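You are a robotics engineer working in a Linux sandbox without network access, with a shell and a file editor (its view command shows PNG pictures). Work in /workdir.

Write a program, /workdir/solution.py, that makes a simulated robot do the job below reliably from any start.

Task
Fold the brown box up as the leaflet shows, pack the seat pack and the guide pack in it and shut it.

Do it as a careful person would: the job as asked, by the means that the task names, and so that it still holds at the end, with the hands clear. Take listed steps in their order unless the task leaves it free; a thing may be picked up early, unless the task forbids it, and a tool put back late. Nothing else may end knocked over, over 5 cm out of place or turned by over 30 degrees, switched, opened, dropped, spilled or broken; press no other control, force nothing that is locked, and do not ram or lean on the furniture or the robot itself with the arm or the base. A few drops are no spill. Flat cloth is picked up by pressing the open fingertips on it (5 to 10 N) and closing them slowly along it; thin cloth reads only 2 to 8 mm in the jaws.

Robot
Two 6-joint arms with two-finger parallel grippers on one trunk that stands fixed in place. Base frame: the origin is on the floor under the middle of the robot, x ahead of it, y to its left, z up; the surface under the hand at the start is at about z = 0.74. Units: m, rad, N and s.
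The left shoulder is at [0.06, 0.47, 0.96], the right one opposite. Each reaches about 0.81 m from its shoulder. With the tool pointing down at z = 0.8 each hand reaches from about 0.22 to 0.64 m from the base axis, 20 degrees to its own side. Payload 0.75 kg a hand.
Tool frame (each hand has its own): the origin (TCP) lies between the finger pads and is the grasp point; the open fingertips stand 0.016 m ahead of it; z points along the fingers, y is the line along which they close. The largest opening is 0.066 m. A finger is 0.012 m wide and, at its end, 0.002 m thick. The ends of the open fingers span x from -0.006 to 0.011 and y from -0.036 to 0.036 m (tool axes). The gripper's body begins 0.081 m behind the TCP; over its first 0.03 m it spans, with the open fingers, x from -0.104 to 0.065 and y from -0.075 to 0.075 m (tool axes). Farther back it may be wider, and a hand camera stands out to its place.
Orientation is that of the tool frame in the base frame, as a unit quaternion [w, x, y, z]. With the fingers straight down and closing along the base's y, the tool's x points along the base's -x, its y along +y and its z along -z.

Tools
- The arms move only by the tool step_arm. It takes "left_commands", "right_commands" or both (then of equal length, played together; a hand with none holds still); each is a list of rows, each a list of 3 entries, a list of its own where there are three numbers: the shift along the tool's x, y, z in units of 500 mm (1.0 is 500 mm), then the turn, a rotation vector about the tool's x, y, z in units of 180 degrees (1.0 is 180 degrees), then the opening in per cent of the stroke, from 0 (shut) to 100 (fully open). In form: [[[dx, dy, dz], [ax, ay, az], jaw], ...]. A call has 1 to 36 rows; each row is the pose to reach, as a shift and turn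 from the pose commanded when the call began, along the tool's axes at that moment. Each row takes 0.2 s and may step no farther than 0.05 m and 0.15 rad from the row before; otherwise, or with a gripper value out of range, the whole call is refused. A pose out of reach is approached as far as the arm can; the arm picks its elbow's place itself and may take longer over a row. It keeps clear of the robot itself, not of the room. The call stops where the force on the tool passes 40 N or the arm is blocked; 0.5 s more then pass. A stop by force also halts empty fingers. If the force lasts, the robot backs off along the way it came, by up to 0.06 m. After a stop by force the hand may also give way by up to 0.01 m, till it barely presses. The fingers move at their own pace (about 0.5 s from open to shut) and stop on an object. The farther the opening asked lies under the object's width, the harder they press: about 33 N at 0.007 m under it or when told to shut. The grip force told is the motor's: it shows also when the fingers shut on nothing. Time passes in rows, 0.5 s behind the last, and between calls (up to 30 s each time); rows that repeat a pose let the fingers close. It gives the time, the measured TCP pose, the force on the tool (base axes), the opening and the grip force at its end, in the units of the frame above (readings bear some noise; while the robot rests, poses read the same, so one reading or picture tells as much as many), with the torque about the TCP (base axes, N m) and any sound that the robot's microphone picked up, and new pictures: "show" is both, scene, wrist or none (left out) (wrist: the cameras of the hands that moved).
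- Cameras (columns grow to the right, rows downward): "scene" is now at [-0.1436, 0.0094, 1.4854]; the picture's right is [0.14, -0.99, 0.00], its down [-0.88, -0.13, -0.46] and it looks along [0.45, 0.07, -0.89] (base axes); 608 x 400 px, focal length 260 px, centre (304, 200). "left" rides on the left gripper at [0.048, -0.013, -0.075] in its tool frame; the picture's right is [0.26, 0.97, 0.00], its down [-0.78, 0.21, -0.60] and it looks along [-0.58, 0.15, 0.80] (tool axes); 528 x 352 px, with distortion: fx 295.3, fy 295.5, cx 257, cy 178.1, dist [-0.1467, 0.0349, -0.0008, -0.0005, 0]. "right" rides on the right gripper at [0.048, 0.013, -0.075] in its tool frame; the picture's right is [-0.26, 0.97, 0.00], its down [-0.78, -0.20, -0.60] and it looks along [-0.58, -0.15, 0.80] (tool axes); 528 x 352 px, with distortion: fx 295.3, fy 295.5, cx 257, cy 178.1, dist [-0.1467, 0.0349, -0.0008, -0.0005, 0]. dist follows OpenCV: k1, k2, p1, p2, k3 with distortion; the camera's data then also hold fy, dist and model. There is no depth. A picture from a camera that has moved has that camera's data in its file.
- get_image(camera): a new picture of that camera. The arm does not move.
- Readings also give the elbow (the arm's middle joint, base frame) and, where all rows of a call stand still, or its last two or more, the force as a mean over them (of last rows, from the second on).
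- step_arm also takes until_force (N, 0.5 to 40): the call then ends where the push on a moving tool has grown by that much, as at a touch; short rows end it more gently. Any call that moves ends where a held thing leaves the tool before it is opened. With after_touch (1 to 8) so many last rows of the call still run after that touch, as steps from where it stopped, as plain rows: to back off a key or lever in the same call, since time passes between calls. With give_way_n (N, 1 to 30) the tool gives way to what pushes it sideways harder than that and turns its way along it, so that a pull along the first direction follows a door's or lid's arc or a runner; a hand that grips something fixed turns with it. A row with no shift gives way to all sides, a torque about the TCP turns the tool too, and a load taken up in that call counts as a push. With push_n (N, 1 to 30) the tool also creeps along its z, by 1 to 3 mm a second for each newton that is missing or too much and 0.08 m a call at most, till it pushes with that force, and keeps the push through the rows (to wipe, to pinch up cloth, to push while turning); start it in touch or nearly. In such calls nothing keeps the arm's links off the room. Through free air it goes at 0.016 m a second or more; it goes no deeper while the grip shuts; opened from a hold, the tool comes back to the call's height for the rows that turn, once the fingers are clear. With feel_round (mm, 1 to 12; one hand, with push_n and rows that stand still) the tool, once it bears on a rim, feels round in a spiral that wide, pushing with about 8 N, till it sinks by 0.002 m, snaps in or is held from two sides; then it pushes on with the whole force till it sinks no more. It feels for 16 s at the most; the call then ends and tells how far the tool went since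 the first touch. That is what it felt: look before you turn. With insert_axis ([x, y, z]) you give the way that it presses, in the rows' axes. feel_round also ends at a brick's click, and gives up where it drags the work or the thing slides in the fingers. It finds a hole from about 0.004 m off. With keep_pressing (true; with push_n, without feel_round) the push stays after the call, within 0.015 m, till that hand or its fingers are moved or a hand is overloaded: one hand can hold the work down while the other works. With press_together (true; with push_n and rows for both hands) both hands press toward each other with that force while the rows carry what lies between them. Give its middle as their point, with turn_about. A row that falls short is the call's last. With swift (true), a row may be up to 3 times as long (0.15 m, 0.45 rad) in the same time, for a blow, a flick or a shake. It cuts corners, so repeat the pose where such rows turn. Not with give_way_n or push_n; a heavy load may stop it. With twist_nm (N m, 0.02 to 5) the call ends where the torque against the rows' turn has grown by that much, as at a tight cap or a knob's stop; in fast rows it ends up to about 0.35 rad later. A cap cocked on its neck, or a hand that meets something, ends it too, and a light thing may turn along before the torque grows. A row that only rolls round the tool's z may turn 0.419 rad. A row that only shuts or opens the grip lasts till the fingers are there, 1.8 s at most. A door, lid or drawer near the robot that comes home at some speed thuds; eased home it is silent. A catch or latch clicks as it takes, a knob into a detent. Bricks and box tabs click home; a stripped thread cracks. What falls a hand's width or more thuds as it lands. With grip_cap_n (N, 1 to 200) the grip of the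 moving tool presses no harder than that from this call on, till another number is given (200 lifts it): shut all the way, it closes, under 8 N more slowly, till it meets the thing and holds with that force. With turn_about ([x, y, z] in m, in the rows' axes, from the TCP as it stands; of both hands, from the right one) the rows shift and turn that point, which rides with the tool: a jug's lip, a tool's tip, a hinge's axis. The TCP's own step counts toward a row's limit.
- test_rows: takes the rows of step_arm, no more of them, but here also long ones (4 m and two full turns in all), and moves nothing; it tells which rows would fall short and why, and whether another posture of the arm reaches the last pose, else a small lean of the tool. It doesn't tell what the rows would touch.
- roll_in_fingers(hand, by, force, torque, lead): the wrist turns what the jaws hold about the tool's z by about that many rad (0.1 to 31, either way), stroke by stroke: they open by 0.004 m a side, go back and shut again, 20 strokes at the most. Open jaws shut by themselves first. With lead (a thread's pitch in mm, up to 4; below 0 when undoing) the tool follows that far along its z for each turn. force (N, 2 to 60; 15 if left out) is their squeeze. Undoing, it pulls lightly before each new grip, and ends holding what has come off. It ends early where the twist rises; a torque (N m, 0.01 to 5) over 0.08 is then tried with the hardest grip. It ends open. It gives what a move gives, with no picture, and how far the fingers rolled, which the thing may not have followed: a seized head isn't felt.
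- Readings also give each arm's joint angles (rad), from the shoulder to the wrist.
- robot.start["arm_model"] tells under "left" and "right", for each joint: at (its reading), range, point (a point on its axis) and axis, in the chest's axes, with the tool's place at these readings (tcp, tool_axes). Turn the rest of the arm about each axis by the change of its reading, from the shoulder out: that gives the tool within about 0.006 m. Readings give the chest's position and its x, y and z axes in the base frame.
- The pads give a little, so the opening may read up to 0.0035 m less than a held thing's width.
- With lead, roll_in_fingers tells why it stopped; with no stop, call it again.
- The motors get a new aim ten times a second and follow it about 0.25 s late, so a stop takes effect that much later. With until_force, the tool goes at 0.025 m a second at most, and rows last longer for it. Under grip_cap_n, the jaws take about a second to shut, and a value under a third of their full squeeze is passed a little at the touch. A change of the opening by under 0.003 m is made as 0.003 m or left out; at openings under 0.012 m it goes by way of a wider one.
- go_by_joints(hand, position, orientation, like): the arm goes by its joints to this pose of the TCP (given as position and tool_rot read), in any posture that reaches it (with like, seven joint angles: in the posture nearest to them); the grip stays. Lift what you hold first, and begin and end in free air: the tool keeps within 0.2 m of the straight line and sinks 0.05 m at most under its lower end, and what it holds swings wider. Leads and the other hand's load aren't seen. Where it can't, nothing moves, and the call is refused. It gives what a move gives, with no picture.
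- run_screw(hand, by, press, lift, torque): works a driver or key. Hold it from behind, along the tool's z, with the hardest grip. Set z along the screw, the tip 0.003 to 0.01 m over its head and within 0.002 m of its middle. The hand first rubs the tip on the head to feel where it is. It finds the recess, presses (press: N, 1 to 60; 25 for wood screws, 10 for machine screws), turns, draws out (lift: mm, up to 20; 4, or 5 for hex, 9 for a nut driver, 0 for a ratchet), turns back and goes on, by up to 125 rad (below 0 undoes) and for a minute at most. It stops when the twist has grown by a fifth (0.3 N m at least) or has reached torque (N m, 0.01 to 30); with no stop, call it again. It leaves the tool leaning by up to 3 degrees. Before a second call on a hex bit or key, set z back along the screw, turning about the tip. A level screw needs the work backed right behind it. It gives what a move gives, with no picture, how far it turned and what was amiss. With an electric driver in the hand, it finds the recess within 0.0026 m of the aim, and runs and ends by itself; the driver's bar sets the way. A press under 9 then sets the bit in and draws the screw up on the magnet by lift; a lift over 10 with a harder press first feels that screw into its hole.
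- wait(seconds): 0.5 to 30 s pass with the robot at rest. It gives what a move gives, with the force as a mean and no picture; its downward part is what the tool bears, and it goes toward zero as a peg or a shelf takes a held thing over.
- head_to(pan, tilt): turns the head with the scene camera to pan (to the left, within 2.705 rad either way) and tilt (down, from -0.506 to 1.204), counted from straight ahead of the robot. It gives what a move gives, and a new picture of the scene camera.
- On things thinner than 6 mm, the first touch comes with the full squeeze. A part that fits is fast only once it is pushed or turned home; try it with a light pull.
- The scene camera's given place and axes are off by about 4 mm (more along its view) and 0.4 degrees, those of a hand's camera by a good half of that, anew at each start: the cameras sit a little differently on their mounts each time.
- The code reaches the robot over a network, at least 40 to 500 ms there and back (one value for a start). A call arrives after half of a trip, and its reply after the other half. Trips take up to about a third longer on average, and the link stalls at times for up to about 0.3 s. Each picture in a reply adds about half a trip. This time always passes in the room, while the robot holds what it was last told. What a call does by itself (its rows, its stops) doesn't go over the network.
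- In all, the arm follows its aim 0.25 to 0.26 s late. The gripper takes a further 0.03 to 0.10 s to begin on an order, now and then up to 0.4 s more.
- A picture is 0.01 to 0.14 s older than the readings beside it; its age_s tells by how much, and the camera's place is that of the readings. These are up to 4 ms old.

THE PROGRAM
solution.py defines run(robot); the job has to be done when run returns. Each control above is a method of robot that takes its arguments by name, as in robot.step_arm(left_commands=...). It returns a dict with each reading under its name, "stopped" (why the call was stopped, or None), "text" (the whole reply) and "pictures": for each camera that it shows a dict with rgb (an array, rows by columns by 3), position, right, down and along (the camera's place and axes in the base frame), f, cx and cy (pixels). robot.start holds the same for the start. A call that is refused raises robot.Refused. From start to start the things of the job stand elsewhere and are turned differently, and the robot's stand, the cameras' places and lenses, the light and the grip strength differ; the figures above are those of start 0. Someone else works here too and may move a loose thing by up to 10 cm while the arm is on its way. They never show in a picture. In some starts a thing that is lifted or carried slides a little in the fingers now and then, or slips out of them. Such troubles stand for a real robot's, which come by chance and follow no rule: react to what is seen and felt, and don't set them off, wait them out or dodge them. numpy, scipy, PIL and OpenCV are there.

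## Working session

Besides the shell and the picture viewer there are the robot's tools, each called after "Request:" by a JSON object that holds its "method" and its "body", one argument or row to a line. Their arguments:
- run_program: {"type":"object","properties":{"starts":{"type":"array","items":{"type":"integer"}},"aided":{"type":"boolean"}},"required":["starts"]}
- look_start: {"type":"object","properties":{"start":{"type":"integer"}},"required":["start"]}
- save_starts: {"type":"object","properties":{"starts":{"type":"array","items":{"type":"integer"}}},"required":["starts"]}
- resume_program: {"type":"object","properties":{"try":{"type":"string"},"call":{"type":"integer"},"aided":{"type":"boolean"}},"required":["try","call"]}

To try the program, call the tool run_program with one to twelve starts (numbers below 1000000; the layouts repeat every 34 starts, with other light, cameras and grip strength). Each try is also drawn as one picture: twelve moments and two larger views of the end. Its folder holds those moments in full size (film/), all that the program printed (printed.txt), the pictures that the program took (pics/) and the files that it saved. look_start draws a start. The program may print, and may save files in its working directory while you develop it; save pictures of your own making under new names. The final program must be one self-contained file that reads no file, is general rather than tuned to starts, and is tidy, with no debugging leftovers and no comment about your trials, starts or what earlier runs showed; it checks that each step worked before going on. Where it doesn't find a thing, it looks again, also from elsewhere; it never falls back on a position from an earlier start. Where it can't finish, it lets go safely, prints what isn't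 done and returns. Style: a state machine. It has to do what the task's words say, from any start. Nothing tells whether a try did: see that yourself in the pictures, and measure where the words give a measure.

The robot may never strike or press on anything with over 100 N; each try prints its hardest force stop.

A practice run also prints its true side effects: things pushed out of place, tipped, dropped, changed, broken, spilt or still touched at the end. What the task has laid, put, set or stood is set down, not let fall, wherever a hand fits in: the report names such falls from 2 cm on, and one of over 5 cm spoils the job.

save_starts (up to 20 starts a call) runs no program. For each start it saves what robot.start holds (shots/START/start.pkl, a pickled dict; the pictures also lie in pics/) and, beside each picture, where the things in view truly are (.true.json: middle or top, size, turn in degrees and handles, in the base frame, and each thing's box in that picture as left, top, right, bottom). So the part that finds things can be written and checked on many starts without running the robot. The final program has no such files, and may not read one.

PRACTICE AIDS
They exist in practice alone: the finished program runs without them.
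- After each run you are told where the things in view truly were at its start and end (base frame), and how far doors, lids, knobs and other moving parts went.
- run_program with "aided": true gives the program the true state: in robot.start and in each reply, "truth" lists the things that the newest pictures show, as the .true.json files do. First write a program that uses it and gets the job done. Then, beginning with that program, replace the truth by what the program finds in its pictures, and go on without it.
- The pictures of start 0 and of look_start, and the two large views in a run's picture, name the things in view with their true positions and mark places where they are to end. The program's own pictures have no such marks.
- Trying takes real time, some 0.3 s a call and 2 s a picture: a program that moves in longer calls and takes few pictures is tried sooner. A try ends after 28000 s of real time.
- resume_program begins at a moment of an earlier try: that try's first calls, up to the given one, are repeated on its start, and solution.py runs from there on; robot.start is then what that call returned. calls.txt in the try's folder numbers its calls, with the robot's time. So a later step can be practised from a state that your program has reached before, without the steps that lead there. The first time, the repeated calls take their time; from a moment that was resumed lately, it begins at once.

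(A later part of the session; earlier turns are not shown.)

```bash
cd /workdir; ls; wc -l src/*; cat src/a_base.py src/b_arm.py
```

```text
__pycache__
dev
pics
runs
shots
solution.py
src
start0
  205 src/a_base.py
  175 src/b_arm.py
  327 src/c_sight.py
  157 src/d_rig.py
  160 src/e_bench.py
  503 src/f_job.py
 1527 total
"""Fold the brown box as the leaflet shows, pack the seat pack and the guide pack in it and shut it.

Poses in the base frame are in metres. Places on the box are in millimetres, in its own axes as
it lies flat: u across, v from the lid toward the front wall, w up. Angles are in degrees.
"""
import collections
import contextlib
import copy
import itertools
import re

import cv2
import numpy as np
from scipy.spatial.transform import Rotation

LEFT, RIGHT = HANDS = ('left', 'right')
SCENE = 'scene'
X, Y, Z = np.eye(3)
FREE = np.zeros(3)
TABLE = 0.74
CARD = 0.003
CENTROID = -60                                             # v of the flat blank's middle
END = {1: '+', -1: '-'}


class Trouble(Exception):
    """A step did not go as it should."""


# ---------------------------------------------------------------- geometry

def sind(angle):
    return np.sin(np.radians(angle))


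def cosd(angle):
    return np.cos(np.radians(angle))


def polar(angle):
    return np.array([cosd(angle), sind(angle)])


def wrap(angle, half_turn=np.pi):
    return (angle + half_turn) % (2 * half_turn) - half_turn


def norm(vector):
    return float(np.linalg.norm(vector))


def unit(vector):
    return np.array(vector, float) / norm(vector)


def turned(rotvec):
    return cv2.Rodrigues(np.array(rotvec, float))[0]


def rotvec(R):
    return Rotation.from_matrix(R).as_rotvec()


def spin(axis, angle):
    return turned(np.array(axis) * np.radians(angle))


def axes(z, x):
    """The frame whose z lies along z and whose x lies nearest to x."""
    z = unit(z)
    x = unit(np.array(x, float) - z * np.dot(x, z))
    return np.column_stack([x, np.cross(z, x), z])


def orthonormal(columns):
    u, _, vt = np.linalg.svd(np.array(columns, float).T)
    return u @ vt


def leaning(azimuth, tilt):
    """Fingers down but for a tilt toward the azimuth, closing across it; the camera looks that way."""
    return spin(Z, azimuth) @ spin(Y, -tilt) @ axes(-Z, -X)


def cuboid(xs, ys, zs):
    return np.array([(x, y, z) for x in xs for y in ys for z in zs], float)


def steps(first, last, size):
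    """Even steps of at most this size, without the first value."""
    count = int(np.max(np.abs(np.subtract(last, first)) / size)) + 1
    return np.linspace(first, last, count + 1)[1:]


# ---------------------------------------------------------------- the things

def panel(parent, pivot, axis, outline, thick=CARD):
    """A flat convex piece that turns about a crease in its parent."""
    ring = np.c_[outline, np.zeros(len(outline))] * 1e-3
    return dict(parent=parent, pivot=np.array([*pivot, 0]) * 1e-3, axis=np.array([*axis, 0.]),
                corners=np.r_[ring + Z * thick / 2, ring - Z * thick / 2])


def both_sides(half):
    return half + [(-u, v) for u, v in half[::-1]]


def blank_panels():
    """The cut of the blank. Names end in + or - for the side of u."""
    cut = {
        'base': panel(None, (0, 0), (1, 0), both_sides([(81.5, -71.6), (81.5, 71.6)])),
        'front': panel('base', (0, 71.6), (1, 0), both_sides([(82.5, 71.6), (82.5, 114.6)])),
        'top': panel('front', (0, 114.6), (1, 0), both_sides([(78.9, 114.6), (78.5, 121.4)])),
        'inner': panel('top', (0, 121.4), (1, 0), both_sides([(78.5, 121.4), (76.1, 162.5)])),
        'back': panel('base', (0, -71.6), (-1, 0), both_sides([(81.1, -114.5), (81.1, -71.6)])),
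        'lid': panel('back', (0, -114.5), (-1, 0), both_sides([(77.5, -247.6), (77, -114.5)])),
        'flap': panel('lid', (0, -247.6), (-1, 0), both_sides([(60.3, -282.1), (72.2, -247.6)])),
    }
    for s, end in END.items():
        def own(outline):
            return [(s * u, v) for u, v in outline]
        cut['side' + end] = panel('base', (s * 81.5, 0), (0, -s), own(
            [(81.5, -68.2), (124.5, -68.2), (124.5, 68.2), (81.5, 68.2)]))
        cut['front ear' + end] = panel('side' + end, (0, 68.2), (1, 0), own(
            [(84.7, 68.2), (122.5, 68.2), (122.5, 103.1), (112.7, 123.1), (84.7, 123.1)]))
        cut['back ear' + end] = panel('side' + end, (0, -68.2), (-1, 0), own(
            [(84.7, -119.3), (112.3, -119.3), (122.5, -99.3), (122.5, -68.2), (84.7, -68.2)]))
        cut['wing' + end] = panel('lid', (s * 77, 0), (0, -s), own(
            [(77, -241), (111.6, -227.4), (111.6, -160.1), (104.3, -145.5), (97.1, -134.6),
             (88.8, -125.7), (77, -121.5)]))
    return cut


class Thing:
    """The place of a thing and the angles of its creases. Its shapes are the angles that it may
    have taken since it was last seen. Its tint weighs a pixel's warmth and greenness so that the
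    thing stands out from the table."""

    def __init__(self, name, panels, tint):
        self.name, self.panels, self.tint = name, panels, tint
        self.size = np.ptp(panels['base']['corners'], axis=0)
        self.keys = ['x', 'y', 'z', 'yaw'] + [key for key in panels if key != 'base']
        self.state = {**dict.fromkeys(self.keys, 0.), 'x': .4, 'z': TABLE + self.size[2] / 2}
        self.shapes = [{}]

    def __getitem__(self, key):
        return self.state[key]

    def but(self, changes):
        other = copy.copy(self)
        other.state = {**self.state, **changes}
        return other

    def placed(self, x, y, yaw):
        return self.but(dict(x=x, y=y, yaw=yaw))

    @property
    def R(self):
        return spin(Z, self['yaw'])

    @property
    def middle(self):
        return np.array([self['x'], self['y'], self['z']])

    def frame(self, name):
        piece = self.panels[name]
        if piece['parent'] is None:
            return self.R, self.middle
        R, origin = self.frame(piece['parent'])
        bend = spin(piece['axis'], self[name])
        return R @ bend, origin + R @ (piece['pivot'] - bend @ piece['pivot'])

    def at(self, u, v, w=0, on='base'):
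        R, origin = self.frame(on)
        return origin + R @ np.array([u, v, w]) * 1e-3

    def local(self, point):
        return (point - self.middle) @ self.R * 1e3

    def solids(self):
        frames = {name: self.frame(name) for name in self.panels}
        return {name: self.panels[name]['corners'] @ R.T + origin for name, (R, origin) in frames.items()}

    def corners(self):
        return np.vstack(list(self.solids().values()))

    def carried(self, pose, other):
        """Where a pose goes if it keeps its place on this thing as that moves to the other's place."""
        turn = other.R @ self.R.T
        return other.middle + turn @ (pose[0] - self.middle), turn @ pose[1]

    def follow(self, before, after):
        """Move along the table as a hand did that went from one pose to another."""
        turn = np.degrees(rotvec(after[1] @ before[1].T)[2])
        x, y, _ = after[0] + spin(Z, turn) @ (self.middle - before[0])
        self.state = self.placed(x, y, self['yaw'] + turn).state

    def carries(self, crease, name):
        return name is not None and (name == crease or self.carries(crease, self.panels[name]['parent']))


def pack(name, length, width, height, tint):
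    outline = both_sides([(length / 2, -width / 2), (length / 2, width / 2)])
    return Thing(name, {'base': panel(None, (0, 0), (1, 0), outline, height * 1e-3)}, tint)


# ---------------------------------------------------------------- the arms

JOINTS = [0, 1, 3, 4, 5, 6]                                # readings that belong to real joints
STIFFNESS = np.array([135., 215., 220., 30., 68., 20.])    # of the joints, N m per rad
STICKING = np.array([1, .2, .5, 1, 1, 1])                  # share of their friction met while pressing
TIP = np.array([0.003, 0, 0.0172])                         # middle of the fingertips in the tool frame
FINGER = [(0, (-6, 5), (0, 2)), (-48, (-21, 14), (3, 23)), (-70, (-31, 24), (5, 27)), (-97, (-25, 15), (6, 27))]


def wrench(force):
    return np.r_[force, np.zeros(6 - len(force))]


def opening(gap):
    """Per cent of the stroke that leaves this many millimetres between the fingertips."""
    return float(np.clip((gap - 2) / .66, 0, 100))


class Chain:
    """Forward and inverse kinematics of one arm."""

    def __init__(self, start, hand):
        model = start['arm_model'][hand]
        chest, A = np.array(start['chest position']), np.array(start['chest axes']).T
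        self.zero, self.limits = np.array(model['at'])[JOINTS], np.array(model['range'])[JOINTS]
        self.points = np.array(model['point'])[JOINTS] @ A.T + chest
        self.axes = np.array([unit(axis) for axis in np.array(model['axis'])[JOINTS] @ A.T])
        self.tcp, self.tool = A @ model['tcp'] + chest, orthonormal(np.array(model['tool_axes']) @ A.T)
        p, R, points, axis = self.forward(np.zeros(6))
        up = axis[0] * np.sign(axis[0][2])
        self.mount = axes(up, np.cross(axis[1], up))
        self.signs = np.sign([axis[0] @ up, 1, axis[2] @ axis[1], axis[3] @ up, axis[4] @ axis[1], axis[5] @ up])
        self.shoulder, self.hand, self.rest = points[1], R.T @ (p - points[4]), self.mount.T @ R
        elbow = self.mount.T @ (points[2] - points[1])
        self.upper, self.fore = norm(elbow), norm(points[4] - points[2])
        self.bend = np.arctan2(elbow[0], elbow[2])

    def forward(self, q):
        """The TCP's pose, and a point on each joint's axis and that axis."""
        R, t, points, axis = np.eye(3), np.zeros(3), [], []
        for point, direction, angle in zip(self.points, self.axes, q - self.zero):
            points.append(R @ point + t)
            axis.append(R @ direction)
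            turn = turned(axis[-1] * angle)
            R, t = turn @ R, turn @ (t - points[-1]) + points[-1]
        return R @ self.tcp + t, R @ self.tool, np.array(points), np.array(axis)

    def jacobian(self, q, offset=FREE):
        p, R, points, axis = self.forward(q)
        return np.vstack([np.cross(axis, p + R @ offset - points).T, axis.T])

    def inverse(self, p, R, near=None):
        """Joint angles for a pose of the TCP, and by how much they miss it."""
        wrist = self.mount.T @ (p - R @ self.hand - self.shoulder)
        a, b = self.upper, self.fore
        d = min(norm(wrist), a + b)
        pan, slope = np.arctan2(wrist[1], wrist[0]), np.arctan2(np.hypot(*wrist[:2]), wrist[2])
        upper = slope - np.arccos(np.clip((a * a + d * d - b * b) / (2 * a * d), -1, 1))
        fore = slope + np.arccos(np.clip((b * b + d * d - a * a) / (2 * b * d), -1, 1))
        M = turned(-Y * fore) @ turned(-Z * pan) @ self.mount.T @ R @ self.rest.T
        twist, pitch, roll = np.arctan2(M[1, 2], M[0, 2]), np.arccos(np.clip(M[2, 2], -1, 1)), np.arctan2(M[2, 1], -M[2, 0])
        options = [wrap(np.array([pan, upper - self.bend, fore - upper + self.bend, twist + flip, pitch * sign, roll + flip]))
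                   * self.signs for flip, sign in ((0, 1), (np.pi, -1))]
        if near is None:
            q = min(options, key=lambda c: abs(c[3]) + 9 * (abs(c[5]) > 3))
        else:
            q = min(options, key=lambda c: np.abs(wrap(c - near)).sum())
        beyond = np.maximum(np.maximum(self.limits[:, 0] - q, q - self.limits[:, 1]), 0).sum()
        return q, norm(wrist) - d + .2 * beyond


class Arm:
    """One arm: its readings, its last command, and how both differ from where its fingertips are."""

    def __init__(self, start, name):
        self.name, self.chain = name, Chain(start, name)
        self.offset = np.zeros(6)                                   # true joint angles less their readings
        self.low = np.radians([-.25, 0, -.2, -.3, -.3, -.4])        # how far the joints rest from their aims
        self.high = np.radians([.25, .5, .8, .3, .35, .4])
        self.read(start)
        self.jaw = 100.
        self.settle()

    def read(self, reply):
        w, x, y, z = reply[self.name + '_tool_rot']
        self.reading = np.array(reply[self.name + '_position']), Rotation.from_quat([x, y, z, w]).as_matrix()
        self.width, self.load = reply[self.name + '_width'] * 1e3, np.array(reply[self.name + '_contact_force'])
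        q = np.array(reply[self.name + '_joint angles'])[JOINTS]
        p, R = self.chain.forward(q)[:2]
        weight = np.repeat([1e4, 7e2], 3)
        error = np.r_[self.reading[0] - p, rotvec(self.reading[1] @ R.T)]
        A = np.vstack([self.chain.jacobian(q) * weight[:, None], np.eye(6) * 1e3])
        self.q = q + np.linalg.lstsq(A, np.r_[weight * error, np.zeros(6)], rcond=None)[0]

    def settle(self):
        """Take the measured pose as the commanded one, as the robot does after a stop."""
        self.command, self.goal, self.drag, self.force = self.reading, self.q, np.zeros(6), np.zeros(6)

    def pose(self, q=None):
        """Where the fingertips truly are."""
        p, R = self.chain.forward((self.q if q is None else q) + self.offset)[:2]
        return p + R @ TIP, R

    def aim(self):
        return self.pose(self.goal)

    def solve(self, p, R, near=None):
        q, miss = self.chain.inverse(p - R @ TIP, R, None if near is None else near + self.offset)
        return q - self.offset, miss

    def reach(self, p, R, near=None):
        q, miss = self.solve(p, R, near)
        if miss > 1e-3:
            raise Trouble('the %s hand cannot reach %s' % (self.name, p.round(3)))
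        return q

    def reach_of(self, p, R):
        """How far the wrist is from the shoulder."""
        return norm(p - R @ (TIP + self.chain.hand) - self.chain.shoulder)

    def margin(self, poses):
        """How far (rad) a path keeps from the joints' limits and from a stretched wrist."""
        q, worst = None, 1.
        for p, R in poses:
            last, (q, miss) = q, self.solve(p, R, q)
            room = np.minimum(q - self.chain.limits[:, 0], self.chain.limits[:, 1] - q).min()
            jump = 0 if last is None else np.abs(q - last).max()
            worst = min(worst, room - 20 * miss, abs(q[4]) - .15, 2 - jump)
        return worst

    def slack(self, q):
        """Middle and half width of the lag that sag and friction leave in each joint."""
        chain, high = self.chain, self.high.copy()
        high[1] += .077 * (chain.upper * np.sin(q[1] + chain.bend) + chain.fore * np.sin(q[1] + q[2]))
        return (self.low + high) / 2, (high - self.low) / 2

    def commands(self, rows):
        """The TCP commands that bring the fingertips through these rows with their forces."""
        q, out = self.goal if self.force.any() else self.q, []
        for p, R, jaw, force in rows:
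            last, q = q, self.reach(p, R, q)
            if force[2] < -7:
                self.drag = np.clip((q - last) / np.radians(.3), -1, 1) * STICKING
            else:
                self.drag = np.clip(self.drag + (q - last) / np.radians(.12), -1, 1)
            middle, half = self.slack(q)
            spring = self.chain.jacobian(q + self.offset, TIP).T @ wrench(force) / STIFFNESS
            out.append((*self.chain.forward(q - middle + self.drag * half + spring)[:2], jaw))
        self.goal, self.force = q, wrench(rows[-1][3])
        return out

    def learn(self, before):
        """After a move through free air, note how far each joint that moved has lagged."""
        middle, half = self.slack(self.q)
        lag = self.q - self.chain.inverse(*self.command, self.q)[0] - middle + self.drag * half
        moved = (self.goal - before) * self.drag > np.radians(.6)
        for j in np.flatnonzero(moved & (np.abs(self.drag) == 1)):
            if j not in (3, 5) or abs(self.q[4]) > .5:
                (self.low if self.drag[j] > 0 else self.high)[j] += .3 * np.clip(lag[j], -.005, .005)

    def solids(self):
        """The hand's parts as convex solids in the base frame."""
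        half, camera = self.width / 2, 13 if self.name == RIGHT else -13
        parts = [np.vstack([cuboid(xs, [s * (half + y) for y in ys], [z]) for z, xs, ys in FINGER[i:i + 2]])
                 for s in (1, -1) for i in range(3)]
        parts += [cuboid((-34, 24), (-75, 75), (-130, -97)), cuboid((-109, -30), (-24, 24), (-158, -106)),
                  cuboid((-35, 25), (-27, 27), (-235, -130)), cuboid((24, 60), (camera - 11, camera + 11), (-102, -82))]
        p, R = self.pose()
        return [part @ R.T * 1e-3 + p for part in parts]

    def links(self):
        points, block = self.chain.forward(self.q + self.offset)[2], cuboid(*[(-.035, .035)] * 3)
        return [np.r_[block + points[i], block + points[j]] for i, j in ((1, 2), (2, 4))]
```

```bash
cd /workdir; cat src/c_sight.py src/d_rig.py
```

```text
# ---------------------------------------------------------------- seeing

NEAR = 0.02                                                # nothing nearer to a camera is drawn
CELL = 0.004                                               # of the plan view of the table
PLAN = np.stack(np.broadcast_arrays(np.arange(0, .95, CELL)[:, None], np.arange(-.9, .7, CELL), TABLE), -1)
WORKSPACE = cuboid((.28, .6), (-.6, .33), [TABLE])


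def sample(image, pixels):
    flat = np.asarray(pixels, np.float32).reshape(len(pixels), -1, 2)
    return cv2.remap(image, flat[..., 0], flat[..., 1], cv2.INTER_LINEAR).reshape(pixels.shape[:-1])


class View:
    """One picture, freed of its distortion, and the place of the camera that took it."""

    def __init__(self, camera, picture, arm=None):
        self.camera, self.arm, self.f = camera, arm, picture['f']
        self.given = np.array(picture['position'], float), orthonormal([picture[k] for k in ('right', 'down', 'along')])
        self.origin, self.R = self.given
        rgb = np.asarray(picture['rgb'])
        rim = 24 if 'dist' in picture else 0
        self.shape = rgb.shape[0] + 2 * rim, rgb.shape[1] + 2 * rim
        self.centre = np.array([picture['cx'], picture['cy']]) + rim
        lens = np.array([[self.f, 0, picture['cx']], [0, picture.get('fy', self.f), picture['cy']], [0, 0, 1]])
        ideal = np.array([[self.f, 0, self.centre[0]], [0, self.f, self.centre[1]], [0, 0, 1]])
        maps = cv2.initUndistortRectifyMap(lens, np.array(picture.get('dist', [0] * 5), float), None, ideal,
                                           self.shape[::-1], cv2.CV_32FC1)
        colour = cv2.remap(cv2.GaussianBlur(rgb.astype(np.float32), (0, 0), .6), *maps, cv2.INTER_LINEAR)
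        tone = np.log((colour + 10) / (285 - colour))      # undoes the paling of bright colours
        self.warmth = (tone @ [1, -.6, -.4]).astype(np.float32)
        self.green = (tone @ [-.5, 1, -.5]).astype(np.float32)
        self.light = colour.mean(2)
        self.inside = cv2.erode(cv2.remap(np.ones(rgb.shape[:2], np.uint8), *maps, cv2.INTER_NEAREST),
                                np.ones((5, 5)), borderValue=0) > 0
        self.dark = self.light < .45 * np.percentile(self.light[self.inside], 85)
        if arm:
            self.q = arm.q

    def place(self, mount, offset=None):
        """Put the camera where errors of its mount and of the arm's joints take it."""
        origin, R = self.given
        if self.arm:
            p0, R0 = self.arm.chain.forward(self.q)[:2]
            p1, R1, self.joint_points, self.joint_axes = self.arm.chain.forward(self.q + offset)
            origin, R = p1 + R1 @ R0.T @ (origin - p0), R1 @ R0.T @ R
        self.origin, self.R = origin + R @ mount[:3], R @ turned(mount[3:])

    def project(self, points):
        seen = (points - self.origin) @ self.R
        return self.f * seen[..., :2] / np.maximum(seen[..., 2:], 1e-3) + self.centre

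    def hull(self, solid):
        """The corners of a convex solid that make its outline in the picture, in order."""
        depth = (solid - self.origin) @ self.R[:, 2] - NEAR
        ahead = depth > 0
        if not ahead.any():
            return solid[:0]
        if not ahead.all():
            share = (depth[ahead, None] / (depth[ahead, None] - depth[~ahead]))[..., None]
            solid = np.r_[solid[ahead], (solid[ahead, None] * (1 - share) + solid[~ahead] * share).reshape(-1, 3)]
        return solid[cv2.convexHull(self.project(solid).astype(np.float32), returnPoints=False).ravel()]

    def fill(self, hulls):
        mask = np.zeros(self.shape, np.uint8)
        for hull in hulls:
            if len(hull):
                cv2.fillConvexPoly(mask, np.round(self.project(hull) * 4).astype(np.int32), 1, shift=2)
        return mask

    def mask(self, solids, grow=0):
        mask = self.fill([self.hull(solid) for solid in solids])
        return cv2.dilate(mask, np.ones((2 * grow + 1,) * 2)) > 0

    def classify(self, thing, hidden, anywhere):
        """Score each pixel from 1, coloured like the thing, to -1; 0 is for what tells nothing."""
        known, solids = self.inside & ~hidden, thing.solids().values()
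        tone = thing.tint[0] * self.warmth + thing.tint[1] * self.green
        self.known = known
        if anywhere:
            inner = outer = tone[known & ~self.dark & self.mask([WORKSPACE])]
        else:
            within, around = self.mask(solids), self.mask(solids, 40 if self.arm else 12)
            inner, outer = (tone[known & ~self.dark & part] for part in (within, around & ~within))
        if len(outer) < 100:
            self.score = np.zeros(self.shape, np.float32)
            return
        low = np.percentile(outer, 30 if len(thing.panels) > 1 else 55)
        low = np.median(outer[np.abs(outer - low) < .2])
        inner = inner[inner > low + .3]
        high = np.median(inner) if len(inner) > 20 else low + .7
        score = np.clip((tone - low) / np.clip((high - low) / 2, .22, .55) - 1, -1, 1)
        shade = cv2.morphologyEx((self.dark & (score < 0)).astype(np.uint8), cv2.MORPH_OPEN, np.ones((5, 5)))
        self.score = (score * (known & (cv2.dilate(shade, np.ones((5, 5))) == 0))).astype(np.float32)

    def plans(self):
        """Plan views of the table with the scores for the thing, and with those for bare table."""
        greens = self.green[self.known & self.mask([WORKSPACE])]
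        level = np.percentile(greens, 70) if len(greens) else 0
        bare = (np.clip(1 + (self.green - level) / .08, -1, 1) * self.known).astype(np.float32)
        ahead = (PLAN - self.origin) @ self.R[:, 2] > NEAR
        return [sample(image, self.project(PLAN)) * ahead for image in (self.score, bare)]

    def match(self, thing, plans):
        """Where the thing, turned as it is, best matches the plan views, and how well."""
        shadows = [(self.origin + (solid - self.origin) * ((TABLE - self.origin[2]) / (solid[:, 2:] - self.origin[2]))
                    - thing.middle)[:, 1::-1] / CELL for solid in thing.solids().values()]
        first = np.floor(np.vstack(shadows).min(0)) - 6
        shape = np.zeros((np.vstack(shadows).max(0) - first + 7).astype(int)[::-1], np.uint8)
        for shadow in shadows:
            cv2.fillConvexPoly(shape, cv2.convexHull(np.round((shadow - first) * 4).astype(np.int32)), 1, shift=2)
        shape = shape.astype(np.float32)
        ring = (cv2.dilate(shape, np.ones((9, 9))) - shape) / 2
        merits = [cv2.matchTemplate(plan, template, cv2.TM_CCORR) for plan, template in zip(plans, (shape - ring, ring))]
        _, merit, _, best = cv2.minMaxLoc(sum(merits))
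        x, y = PLAN[0, 0, :2] + (best - first)[::-1] * CELL
        return merit, thing.placed(x, y, thing['yaw']).state

    def outline(self, thing):
        """Points along the thing's outline: their panel, place, pixel and outward normal."""
        hulls = {name: self.hull(solid) for name, solid in thing.solids().items()}
        self.covered = self.fill(hulls.values())
        start, end = np.vstack(list(hulls.values())), np.vstack([np.roll(h, -1, 0) for h in hulls.values()])
        owner = np.repeat(np.arange(len(hulls)), [len(h) for h in hulls.values()])
        count = (np.linalg.norm(end - start, axis=1) / .005).astype(int)
        edge = np.repeat(np.arange(len(count)), count)
        share = (np.arange(len(edge)) - np.repeat(np.cumsum(count) - count, count) + .5) / count[edge]
        points = start[edge] + (end - start)[edge] * share[:, None]
        pixels, along = self.project(points), (self.project(end) - self.project(start))[edge]
        normals = along[:, ::-1] * [1, -1] / np.maximum(np.linalg.norm(along, axis=1), 1e-6)[:, None]
        keep = (pixels > 3).all(1) & (pixels < np.array(self.shape[::-1]) - 4).all(1)
        beside = np.round(pixels[keep] + 2.2 * normals[keep]).astype(int)
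        keep[keep] = self.covered[beside[:, 1], beside[:, 0]] == 0
        return owner[edge][keep], points[keep], pixels[keep], normals[keep]

    def edges(self, pixels, normals, radius):
        """How far out along each normal the thing's colour ends, and how clearly."""
        pitch = max(radius / 8, .5)
        reach, side = int(round(radius / pitch)), max(3, int(round(2 / pitch)))
        line = np.arange(-reach - side + .5, reach + side) * pitch
        image = self.score if pitch < 1.5 else cv2.blur(self.score, (int(pitch) | 1,) * 2)
        profile = sample(image, pixels[:, None] + line[:, None] * normals[:, None])
        sums = np.c_[np.zeros(len(pixels)), np.cumsum(profile, 1)]
        means = (sums[:, side:] - sums[:, :-side]) / side
        inner, outer = means[:, :-side], means[:, side:]
        shifts = np.arange(-reach, reach + 1) * pitch
        step = (inner - outer) / 2 * ((inner > .15) & (outer < -.1))
        best = np.argmax(step * (1 - .3 * (shifts / radius) ** 2), 1)
        rows = np.arange(len(best))
        window = best[:, None] + np.arange(2 * side)
        top, bottom = profile[rows, best][:, None], profile[rows, best + 2 * side - 1][:, None]
        share = np.clip((profile[rows[:, None], window] - bottom) / np.maximum(top - bottom, .3), 0, 1)
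        known = np.abs(profile[:, reach:reach + 2 * side]).min(1) > 0
        return shifts[best] + (share.sum(1) - side) * pitch, step[rows, best], known


class Sight:
    """A Kalman filter over the things, the joints' offsets and the cameras' mounts.

    It fits the things' outlines to pictures. Each camera also has small errors that hold only
    for the posture of its last look."""

    OFFSETS = np.radians([.8, .8, .8, 2.5, 1.5, 3.])
    POSTURE = {SCENE: np.repeat([.0007, .0007], 3), **dict.fromkeys(HANDS, np.radians([.1, .1, .15, .4, .3, .4]))}

    def __init__(self, arms, things):
        self.arms, self.things = arms, things
        spread = {('mount', SCENE): np.repeat([.005, .008], 3), ('posture', SCENE): self.POSTURE[SCENE]}
        for hand in HANDS:
            spread['mount', hand] = np.repeat([.0025, .004], 3)
            spread['offsets', hand], spread['posture', hand] = self.OFFSETS, self.POSTURE[hand]
        for thing in things:
            spread[thing.name] = np.r_[.01, .01, .0005, 5., np.full(len(thing.keys) - 4, .1)]
        ends = np.cumsum([len(values) for values in spread.values()])
        self.index = {key: np.arange(end - len(values), end) for (key, values), end in zip(spread.items(), ends)}
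        self.P = np.diag(np.concatenate(list(spread.values())) ** 2)
        self.x = np.zeros(len(self.P))
        self.known = set()

    def forget(self, index, spread):
        self.P[index, :] = self.P[:, index] = 0
        self.P[index, index] = np.square(spread)

    def loosen(self, thing, shift=0., turn=0., creases=()):
        """The thing may have moved, taken any of its shapes, and bent these creases within their spreads."""
        index, spreads = self.index[thing.name], dict(creases)
        self.P[index[[0, 1, 3]], index[[0, 1, 3]]] += np.square([shift, shift, turn])
        for name in set().union(*thing.shapes):
            spreads[name] = 3 + np.ptp([thing.but(shape)[name] for shape in thing.shapes + [{}]]) / 2
        for name, spread in spreads.items():
            self.forget(index[thing.keys.index(name)], spread)

    def remount(self, camera):
        self.P[self.index['mount', camera], self.index['mount', camera]] += np.repeat([.002, .004], 3) ** 2

    def touch(self, arm, miss):
        """The fingertips rest on a known surface, but are taken to be this much higher."""
        slope = np.zeros(len(self.x))
        for kind in ('offsets', 'posture'):
            slope[self.index[kind, arm.name]] = arm.chain.jacobian(arm.q + arm.offset, TIP)[2]
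        gain = self.P @ slope / (slope @ self.P @ slope + .0006 ** 2)
        self.x, self.P = self.x - gain * miss, self.P - np.outer(gain, slope @ self.P)
        arm.offset = self.joint_offsets(self.x, arm.name)

    def joint_offsets(self, x, hand):
        return x[self.index['offsets', hand]] + x[self.index['posture', hand]]

    def arrange(self, x, thing, views):
        for view in views:
            mount = x[self.index['mount', view.camera]]
            if view.arm:
                view.place(mount, self.joint_offsets(x, view.camera))
            else:
                view.place(mount + x[self.index['posture', SCENE]])
        return thing.but(dict(zip(thing.keys, x[self.index[thing.name]])))

    def slopes(self, thing, view, owner, points, pixels, normals):
        """How far each outline point moves along its normal, in pixels, with each unknown."""
        depth = (points - view.origin) @ view.R[:, 2]
        push = np.c_[normals * view.f, -((pixels - view.centre) * normals).sum(1)] / depth[:, None] @ view.R.T
        moment = np.cross(points, push)

        def about(pivot, axis):
            return moment @ axis - push @ np.cross(axis, pivot)
        J, index = np.zeros((len(points), len(self.x))), self.index[thing.name]
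        J[:, index[:3]], J[:, index[3]] = push, np.radians(about(thing.middle, Z))
        for i, crease in zip(index[4:], thing.keys[4:]):
            (R, origin), piece = thing.frame(crease), thing.panels[crease]
            carried = np.array([thing.carries(crease, name) for name in thing.panels])[owner]
            J[:, i] = np.radians(about(origin + R @ piece['pivot'], R @ piece['axis'])) * carried
        J[:, self.index['mount', view.camera]] = -np.c_[push @ view.R, (moment - np.cross(view.origin, push)) @ view.R]
        if view.arm:
            joints = -np.column_stack([about(*joint) for joint in zip(view.joint_points, view.joint_axes)])
            J[:, self.index['offsets', view.camera]] = J[:, self.index['posture', view.camera]] = joints
        else:
            J[:, self.index['posture', SCENE]] = J[:, self.index['mount', SCENE]]
        return J, view.f / depth * 1e-3

    def descend(self, thing, views, prior, x):
        """Fit the outline from one first guess, from wide searches to narrow ones."""
        information, P = np.linalg.inv(self.P), self.P
        for widest in (40, 28, 20, 14, 10, 7, 5, 4, 3, 3):
            now, H, g, fits = self.arrange(x, thing, views), information.copy(), information @ (prior - x), []
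            for view in views:
                owner, points, pixels, normals = view.outline(now)
                if len(points) < 4:
                    continue
                J, scale = self.slopes(now, view, owner, points, pixels, normals)
                radius = np.clip(2.5 * np.sqrt(np.percentile(((J @ self.P) * J).sum(1), 80)), 3, widest)
                miss, clear, known = view.edges(pixels, normals, radius)
                noise = np.hypot(.3 + radius / 15, .5 * scale)
                weight = np.clip(2 * clear - .3, 0, 1) / (1 + (miss / (.25 * radius + noise)) ** 2) ** 2 / (3 * noise ** 2)
                H += (J.T * weight) @ J
                g += J.T @ (weight * miss)
                fits += list(((clear > .3) & (np.abs(miss) < 1 + 1.5 * scale))[known])
            P = np.linalg.inv(H)
            x = x + P @ g
        now, cover = self.arrange(x, thing, views), 0.
        for view in views:
            view.outline(now)
            cover += (view.score * view.covered).sum() * (norm(now.middle - view.origin) / view.f * 1e3) ** 2
        surprise = (x - prior) @ information @ (x - prior)
        return dict(x=x, P=P, merit=cover + 15 * (2 * sum(fits) - len(fits)) - 10 * surprise, surprise=surprise,
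                    support=np.mean(fits) if len(fits) > 12 else 0., count=len(fits))

    def prepare(self, thing, views, anywhere=False):
        """Mask what may hide the thing or be taken for it, and score the pixels."""
        self.x[self.index[thing.name]] = [thing[key] for key in thing.keys]
        self.arrange(self.x, thing, views)
        others = [solid for other in self.known if other is not thing for solid in other.solids().values()
                  if solid[:, 2].max() > thing['z'] or (solid.min(0) > thing.middle).any()
                  or (solid.max(0) < thing.middle)[:2].any() or anywhere]
        for view in views:
            robot = [solid for arm in self.arms.values()
                     for solid in (arm.solids()[:6] if arm is view.arm else arm.solids() + arm.links())]
            hidden = view.mask(robot, 4 if view.arm else 2) | view.mask(others, 3 if view.arm else 1)
            view.classify(thing, hidden, anywhere)

    def search(self, thing, view, guesses):
        """These guesses, each moved to where it matches the view best; the best come first."""
        self.prepare(thing, [view], True)
        plans = view.plans()
        matches = [view.match(thing.but(guess), plans) for guess in guesses]
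        return [state for _, state in sorted(matches, key=lambda match: -match[0])]

    def locate(self, thing, view):
        """Find a thing that may lie anywhere and be turned any way. Tells whether it was found."""
        several, state, index = len(thing.panels) > 1, thing.state, self.index[thing.name]
        yaws = range(-180, 180, 8) if several else range(-90, 90, 30)
        guesses = self.search(thing, view, [{**shape, 'yaw': yaw} for yaw in yaws for shape in thing.shapes])
        thing.state = guesses[0]
        self.forget(index[[0, 1, 3]], [.015, .015, 8 if several else 60])
        self.loosen(thing)
        if not self.fit(thing, [view], guesses[:3] if several else [{'yaw': guess['yaw']} for guess in guesses]):
            thing.state = state
            return False
        self.known.add(thing)
        return True

    def clearance(self, view, thing):
        """How far each cell of the plan view lies from anything but the bare table and this thing."""
        self.prepare(thing, [view], True)
        view.known &= ~view.mask(thing.solids().values(), 3)
        blocked = cv2.blur(view.plans()[1], (9, 9)) < -.1
        return cv2.distanceTransform((~blocked).astype(np.uint8), cv2.DIST_L2, 5) * CELL

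    def fit(self, thing, views, guesses=({},), least=.6):
        """Update all from these views. Tells whether the thing's outline was found in them."""
        for view in views:
            self.x[self.index['posture', view.camera]] = 0
            self.forget(self.index['posture', view.camera], self.POSTURE[view.camera])
        self.prepare(thing, views)
        trials = []
        for guess in guesses:
            x = self.x.copy()
            x[self.index[thing.name]] = [thing.but(guess)[key] for key in thing.keys]
            trials.append(self.descend(thing, views, self.x, x))
        self.last = best = max(trials, key=lambda trial: trial['merit'])
        if best['support'] < least:
            return False
        self.x, self.P = best['x'], (best['P'] + best['P'].T) / 2
        thing.state, thing.shapes = self.arrange(self.x, thing, views).state, [{}]
        for hand, arm in self.arms.items():
            arm.offset = self.joint_offsets(self.x, hand)
        return True



# ---------------------------------------------------------------- moving

class Path:
    """Rows for one hand: the pose of its fingertips, their opening and the force that they exert."""

    def __init__(self, hand):
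        self.hand, self.rows = hand, []
        (self.p, self.R), self.jaw, self.force = hand.aim(), hand.jaw, hand.force

    def add(self, p, R, jaw=None, force=FREE):
        self.p, self.R, self.jaw, self.force = p, R, self.jaw if jaw is None else jaw, wrench(force)
        self.rows.append((p, R, self.jaw, self.force))
        return self

    def through(self, rows):
        for row in rows:
            self.add(*row)
        return self

    def stay(self, count, jaw=None):
        return self.through([(self.p, self.R, jaw, self.force)] * count)

    def to(self, p=None, R=None, jaw=None, force=FREE, step=.02, turn=.1):
        """A straight line, along which the force changes too."""
        p0, R0, force0 = self.p, self.R, self.force
        shift, twist = FREE if p is None else p - p0, FREE if R is None else rotvec(R @ R0.T)
        change = wrench(force) - force0
        rows = max(norm(shift) / step, norm(twist) / turn, norm(change) / 4, .1)
        return self.through((p0 + shift * k, turned(twist * k) @ R0, jaw, force0 + change * k)
                            for k in steps(0, 1, 1 / rows))

    def by(self, shift, **options):
        return self.to(self.p + shift, **options)

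    def back(self, distance, **options):
        return self.by(-self.R[:, 2] * distance, **options)

    def swing(self, p, R, jaw):
        """A straight line on which the hand turns the way round that its joints allow."""
        hand, p0 = self.hand, self.p
        first, last = hand.reach(self.p, self.R, hand.goal), hand.reach(p, R)
        rows = max(np.abs(last - first).max() / .12, norm(p - self.p) / .035, .1)
        return self.through((p0 + (p - p0) * k, hand.pose(first + (last - first) * k)[1], jaw)
                            for k in steps(0, 1, 1 / rows))

    def play(self, free=False, **options):
        hand, before = self.hand, self.hand.q
        hand.send(hand.commands(self.rows), **options)
        if free:
            hand.learn(before)


class Hand(Arm):
    """An arm that can be moved."""

    def __init__(self, rig, name):
        super().__init__(rig.robot.start, name)
        self.rig, self.side = rig, 1 if name == LEFT else -1

    def path(self):
        return Path(self)

    def jump(self, p, R):
        """Go by the joints through free air. The robot and this program then agree on the command."""
        q = self.reach(p, R)
        command = self.chain.forward(q - self.slack(q)[0])[:2]
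        x, y, z, w = Rotation.from_matrix(command[1]).as_quat().tolist()
        for _ in range(3):
            reply = self.rig.call('go_by_joints', hand=self.name, position=command[0].tolist(),
                                  orientation=[w, x, y, z], like=np.insert(q, 2, 0).tolist())
            self.settle()
            if not reply['stopped']:
                self.command, self.goal = command, q
                return
        raise Trouble('the %s hand was stopped: %s' % (self.name, reply['stopped']))

    def split(self, commands):
        """The same way in steps that the robot takes."""
        out, (p0, R0) = [], self.command
        for p, R, jaw in commands:
            twist = rotvec(R @ R0.T)
            rows = max(norm(p - p0) / .049, norm(twist) / .148, .1)
            out += [(p0 + (p - p0) * k, turned(twist * k) @ R0, jaw) for k in steps(0, 1, 1 / rows)]
            p0, R0 = p, R
        return out

    def send(self, commands, laden=False, **options):
        """Play TCP commands. The robot also stops when card slides out from between the fingers;
        unless a load should stay there, the rest is played all the same."""
        other, stops = self.rig.hands[RIGHT if self.name == LEFT else LEFT], 0
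        while commands:
            commands, (p0, R0), held = self.split(commands), self.command, other.command
            rows = [[((p - p0) @ R0 / .5).tolist(), (rotvec(R0.T @ R) / np.pi).tolist(), float(jaw)]
                    for p, R, jaw in commands[:36]]
            reply = self.rig.call('step_arm', **{self.name + '_commands': rows}, **options)
            self.command, self.jaw = commands[len(rows) - 1][:2], rows[-1][2]
            slip = re.search(r'in row (\d+).*left the tool', reply['stopped'] or '')
            if slip and not laden and stops < 5:
                self.command, other.command = self.reading, other.reading
                commands, stops = commands[max(int(slip[1]) - 2, 0):], stops + 1
                if other.force.any():
                    other.send([(*held, other.jaw)], laden=True)
            elif reply['stopped'] or 'out of reach' in reply['text']:
                for hand in (self, other) if reply['stopped'] else (self,):
                    hand.settle()
                raise Trouble('the %s hand was stopped: %s' % (self.name, reply['stopped'] or 'out of reach'))
            else:
                commands = commands[36:]

    def track(self, rows, lead=FREE, chunk=3):
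        """Play rows a few at a time; a lead over them takes up what the fingertips lag. Gives that lead."""
        for i in range(0, len(rows), chunk):
            part = rows[i:i + chunk]
            self.path().through((p + lead, *rest) for p, *rest in part).play()
            lead = lead + .7 * (part[-1][0] - self.pose()[0])
            lead = lead * .02 / max(norm(lead), .02)
        return lead

    def travel(self, p, R, jaw, height, **options):
        """Up to this height, across and down. Wide turns of the wrist are made on the hand's own side."""
        def raised(point):
            return np.r_[point[:2], max(point[2], height)]

        def aside(point):
            return np.array([point[0], self.side * max(self.side * point[1], .18), max(point[2], height + .04)])
        path = self.path()
        path.to(raised(path.p))
        if np.abs(self.reach(p, R) - self.goal)[3:].max() > .5:
            path.to(aside(path.p), step=.035).swing(aside(p), R, jaw)
        path.to(raised(p), R, jaw, step=.035).to(p).play(free=True, **options)


class Rig:
    """The robot with its hands, cameras and microphone."""

    def __init__(self, robot):
        self.robot, self.clicks = robot, 0
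        self.hands = {name: Hand(self, name) for name in HANDS}

    def call(self, tool, **arguments):
        try:
            reply = getattr(self.robot, tool)(**arguments)
        except self.robot.Refused as refusal:
            raise Trouble('%s was refused: %s' % (tool, refusal))
        if 'left_position' in reply:
            for hand in self.hands.values():
                hand.read(reply)
        self.clicks += reply['text'].count('click')
        return reply

    def look(self, camera):
        return View(camera, self.call('get_image', camera=camera)['pictures'][camera], self.hands.get(camera))

    def wait(self, seconds):
        self.call('wait', seconds=seconds)
```

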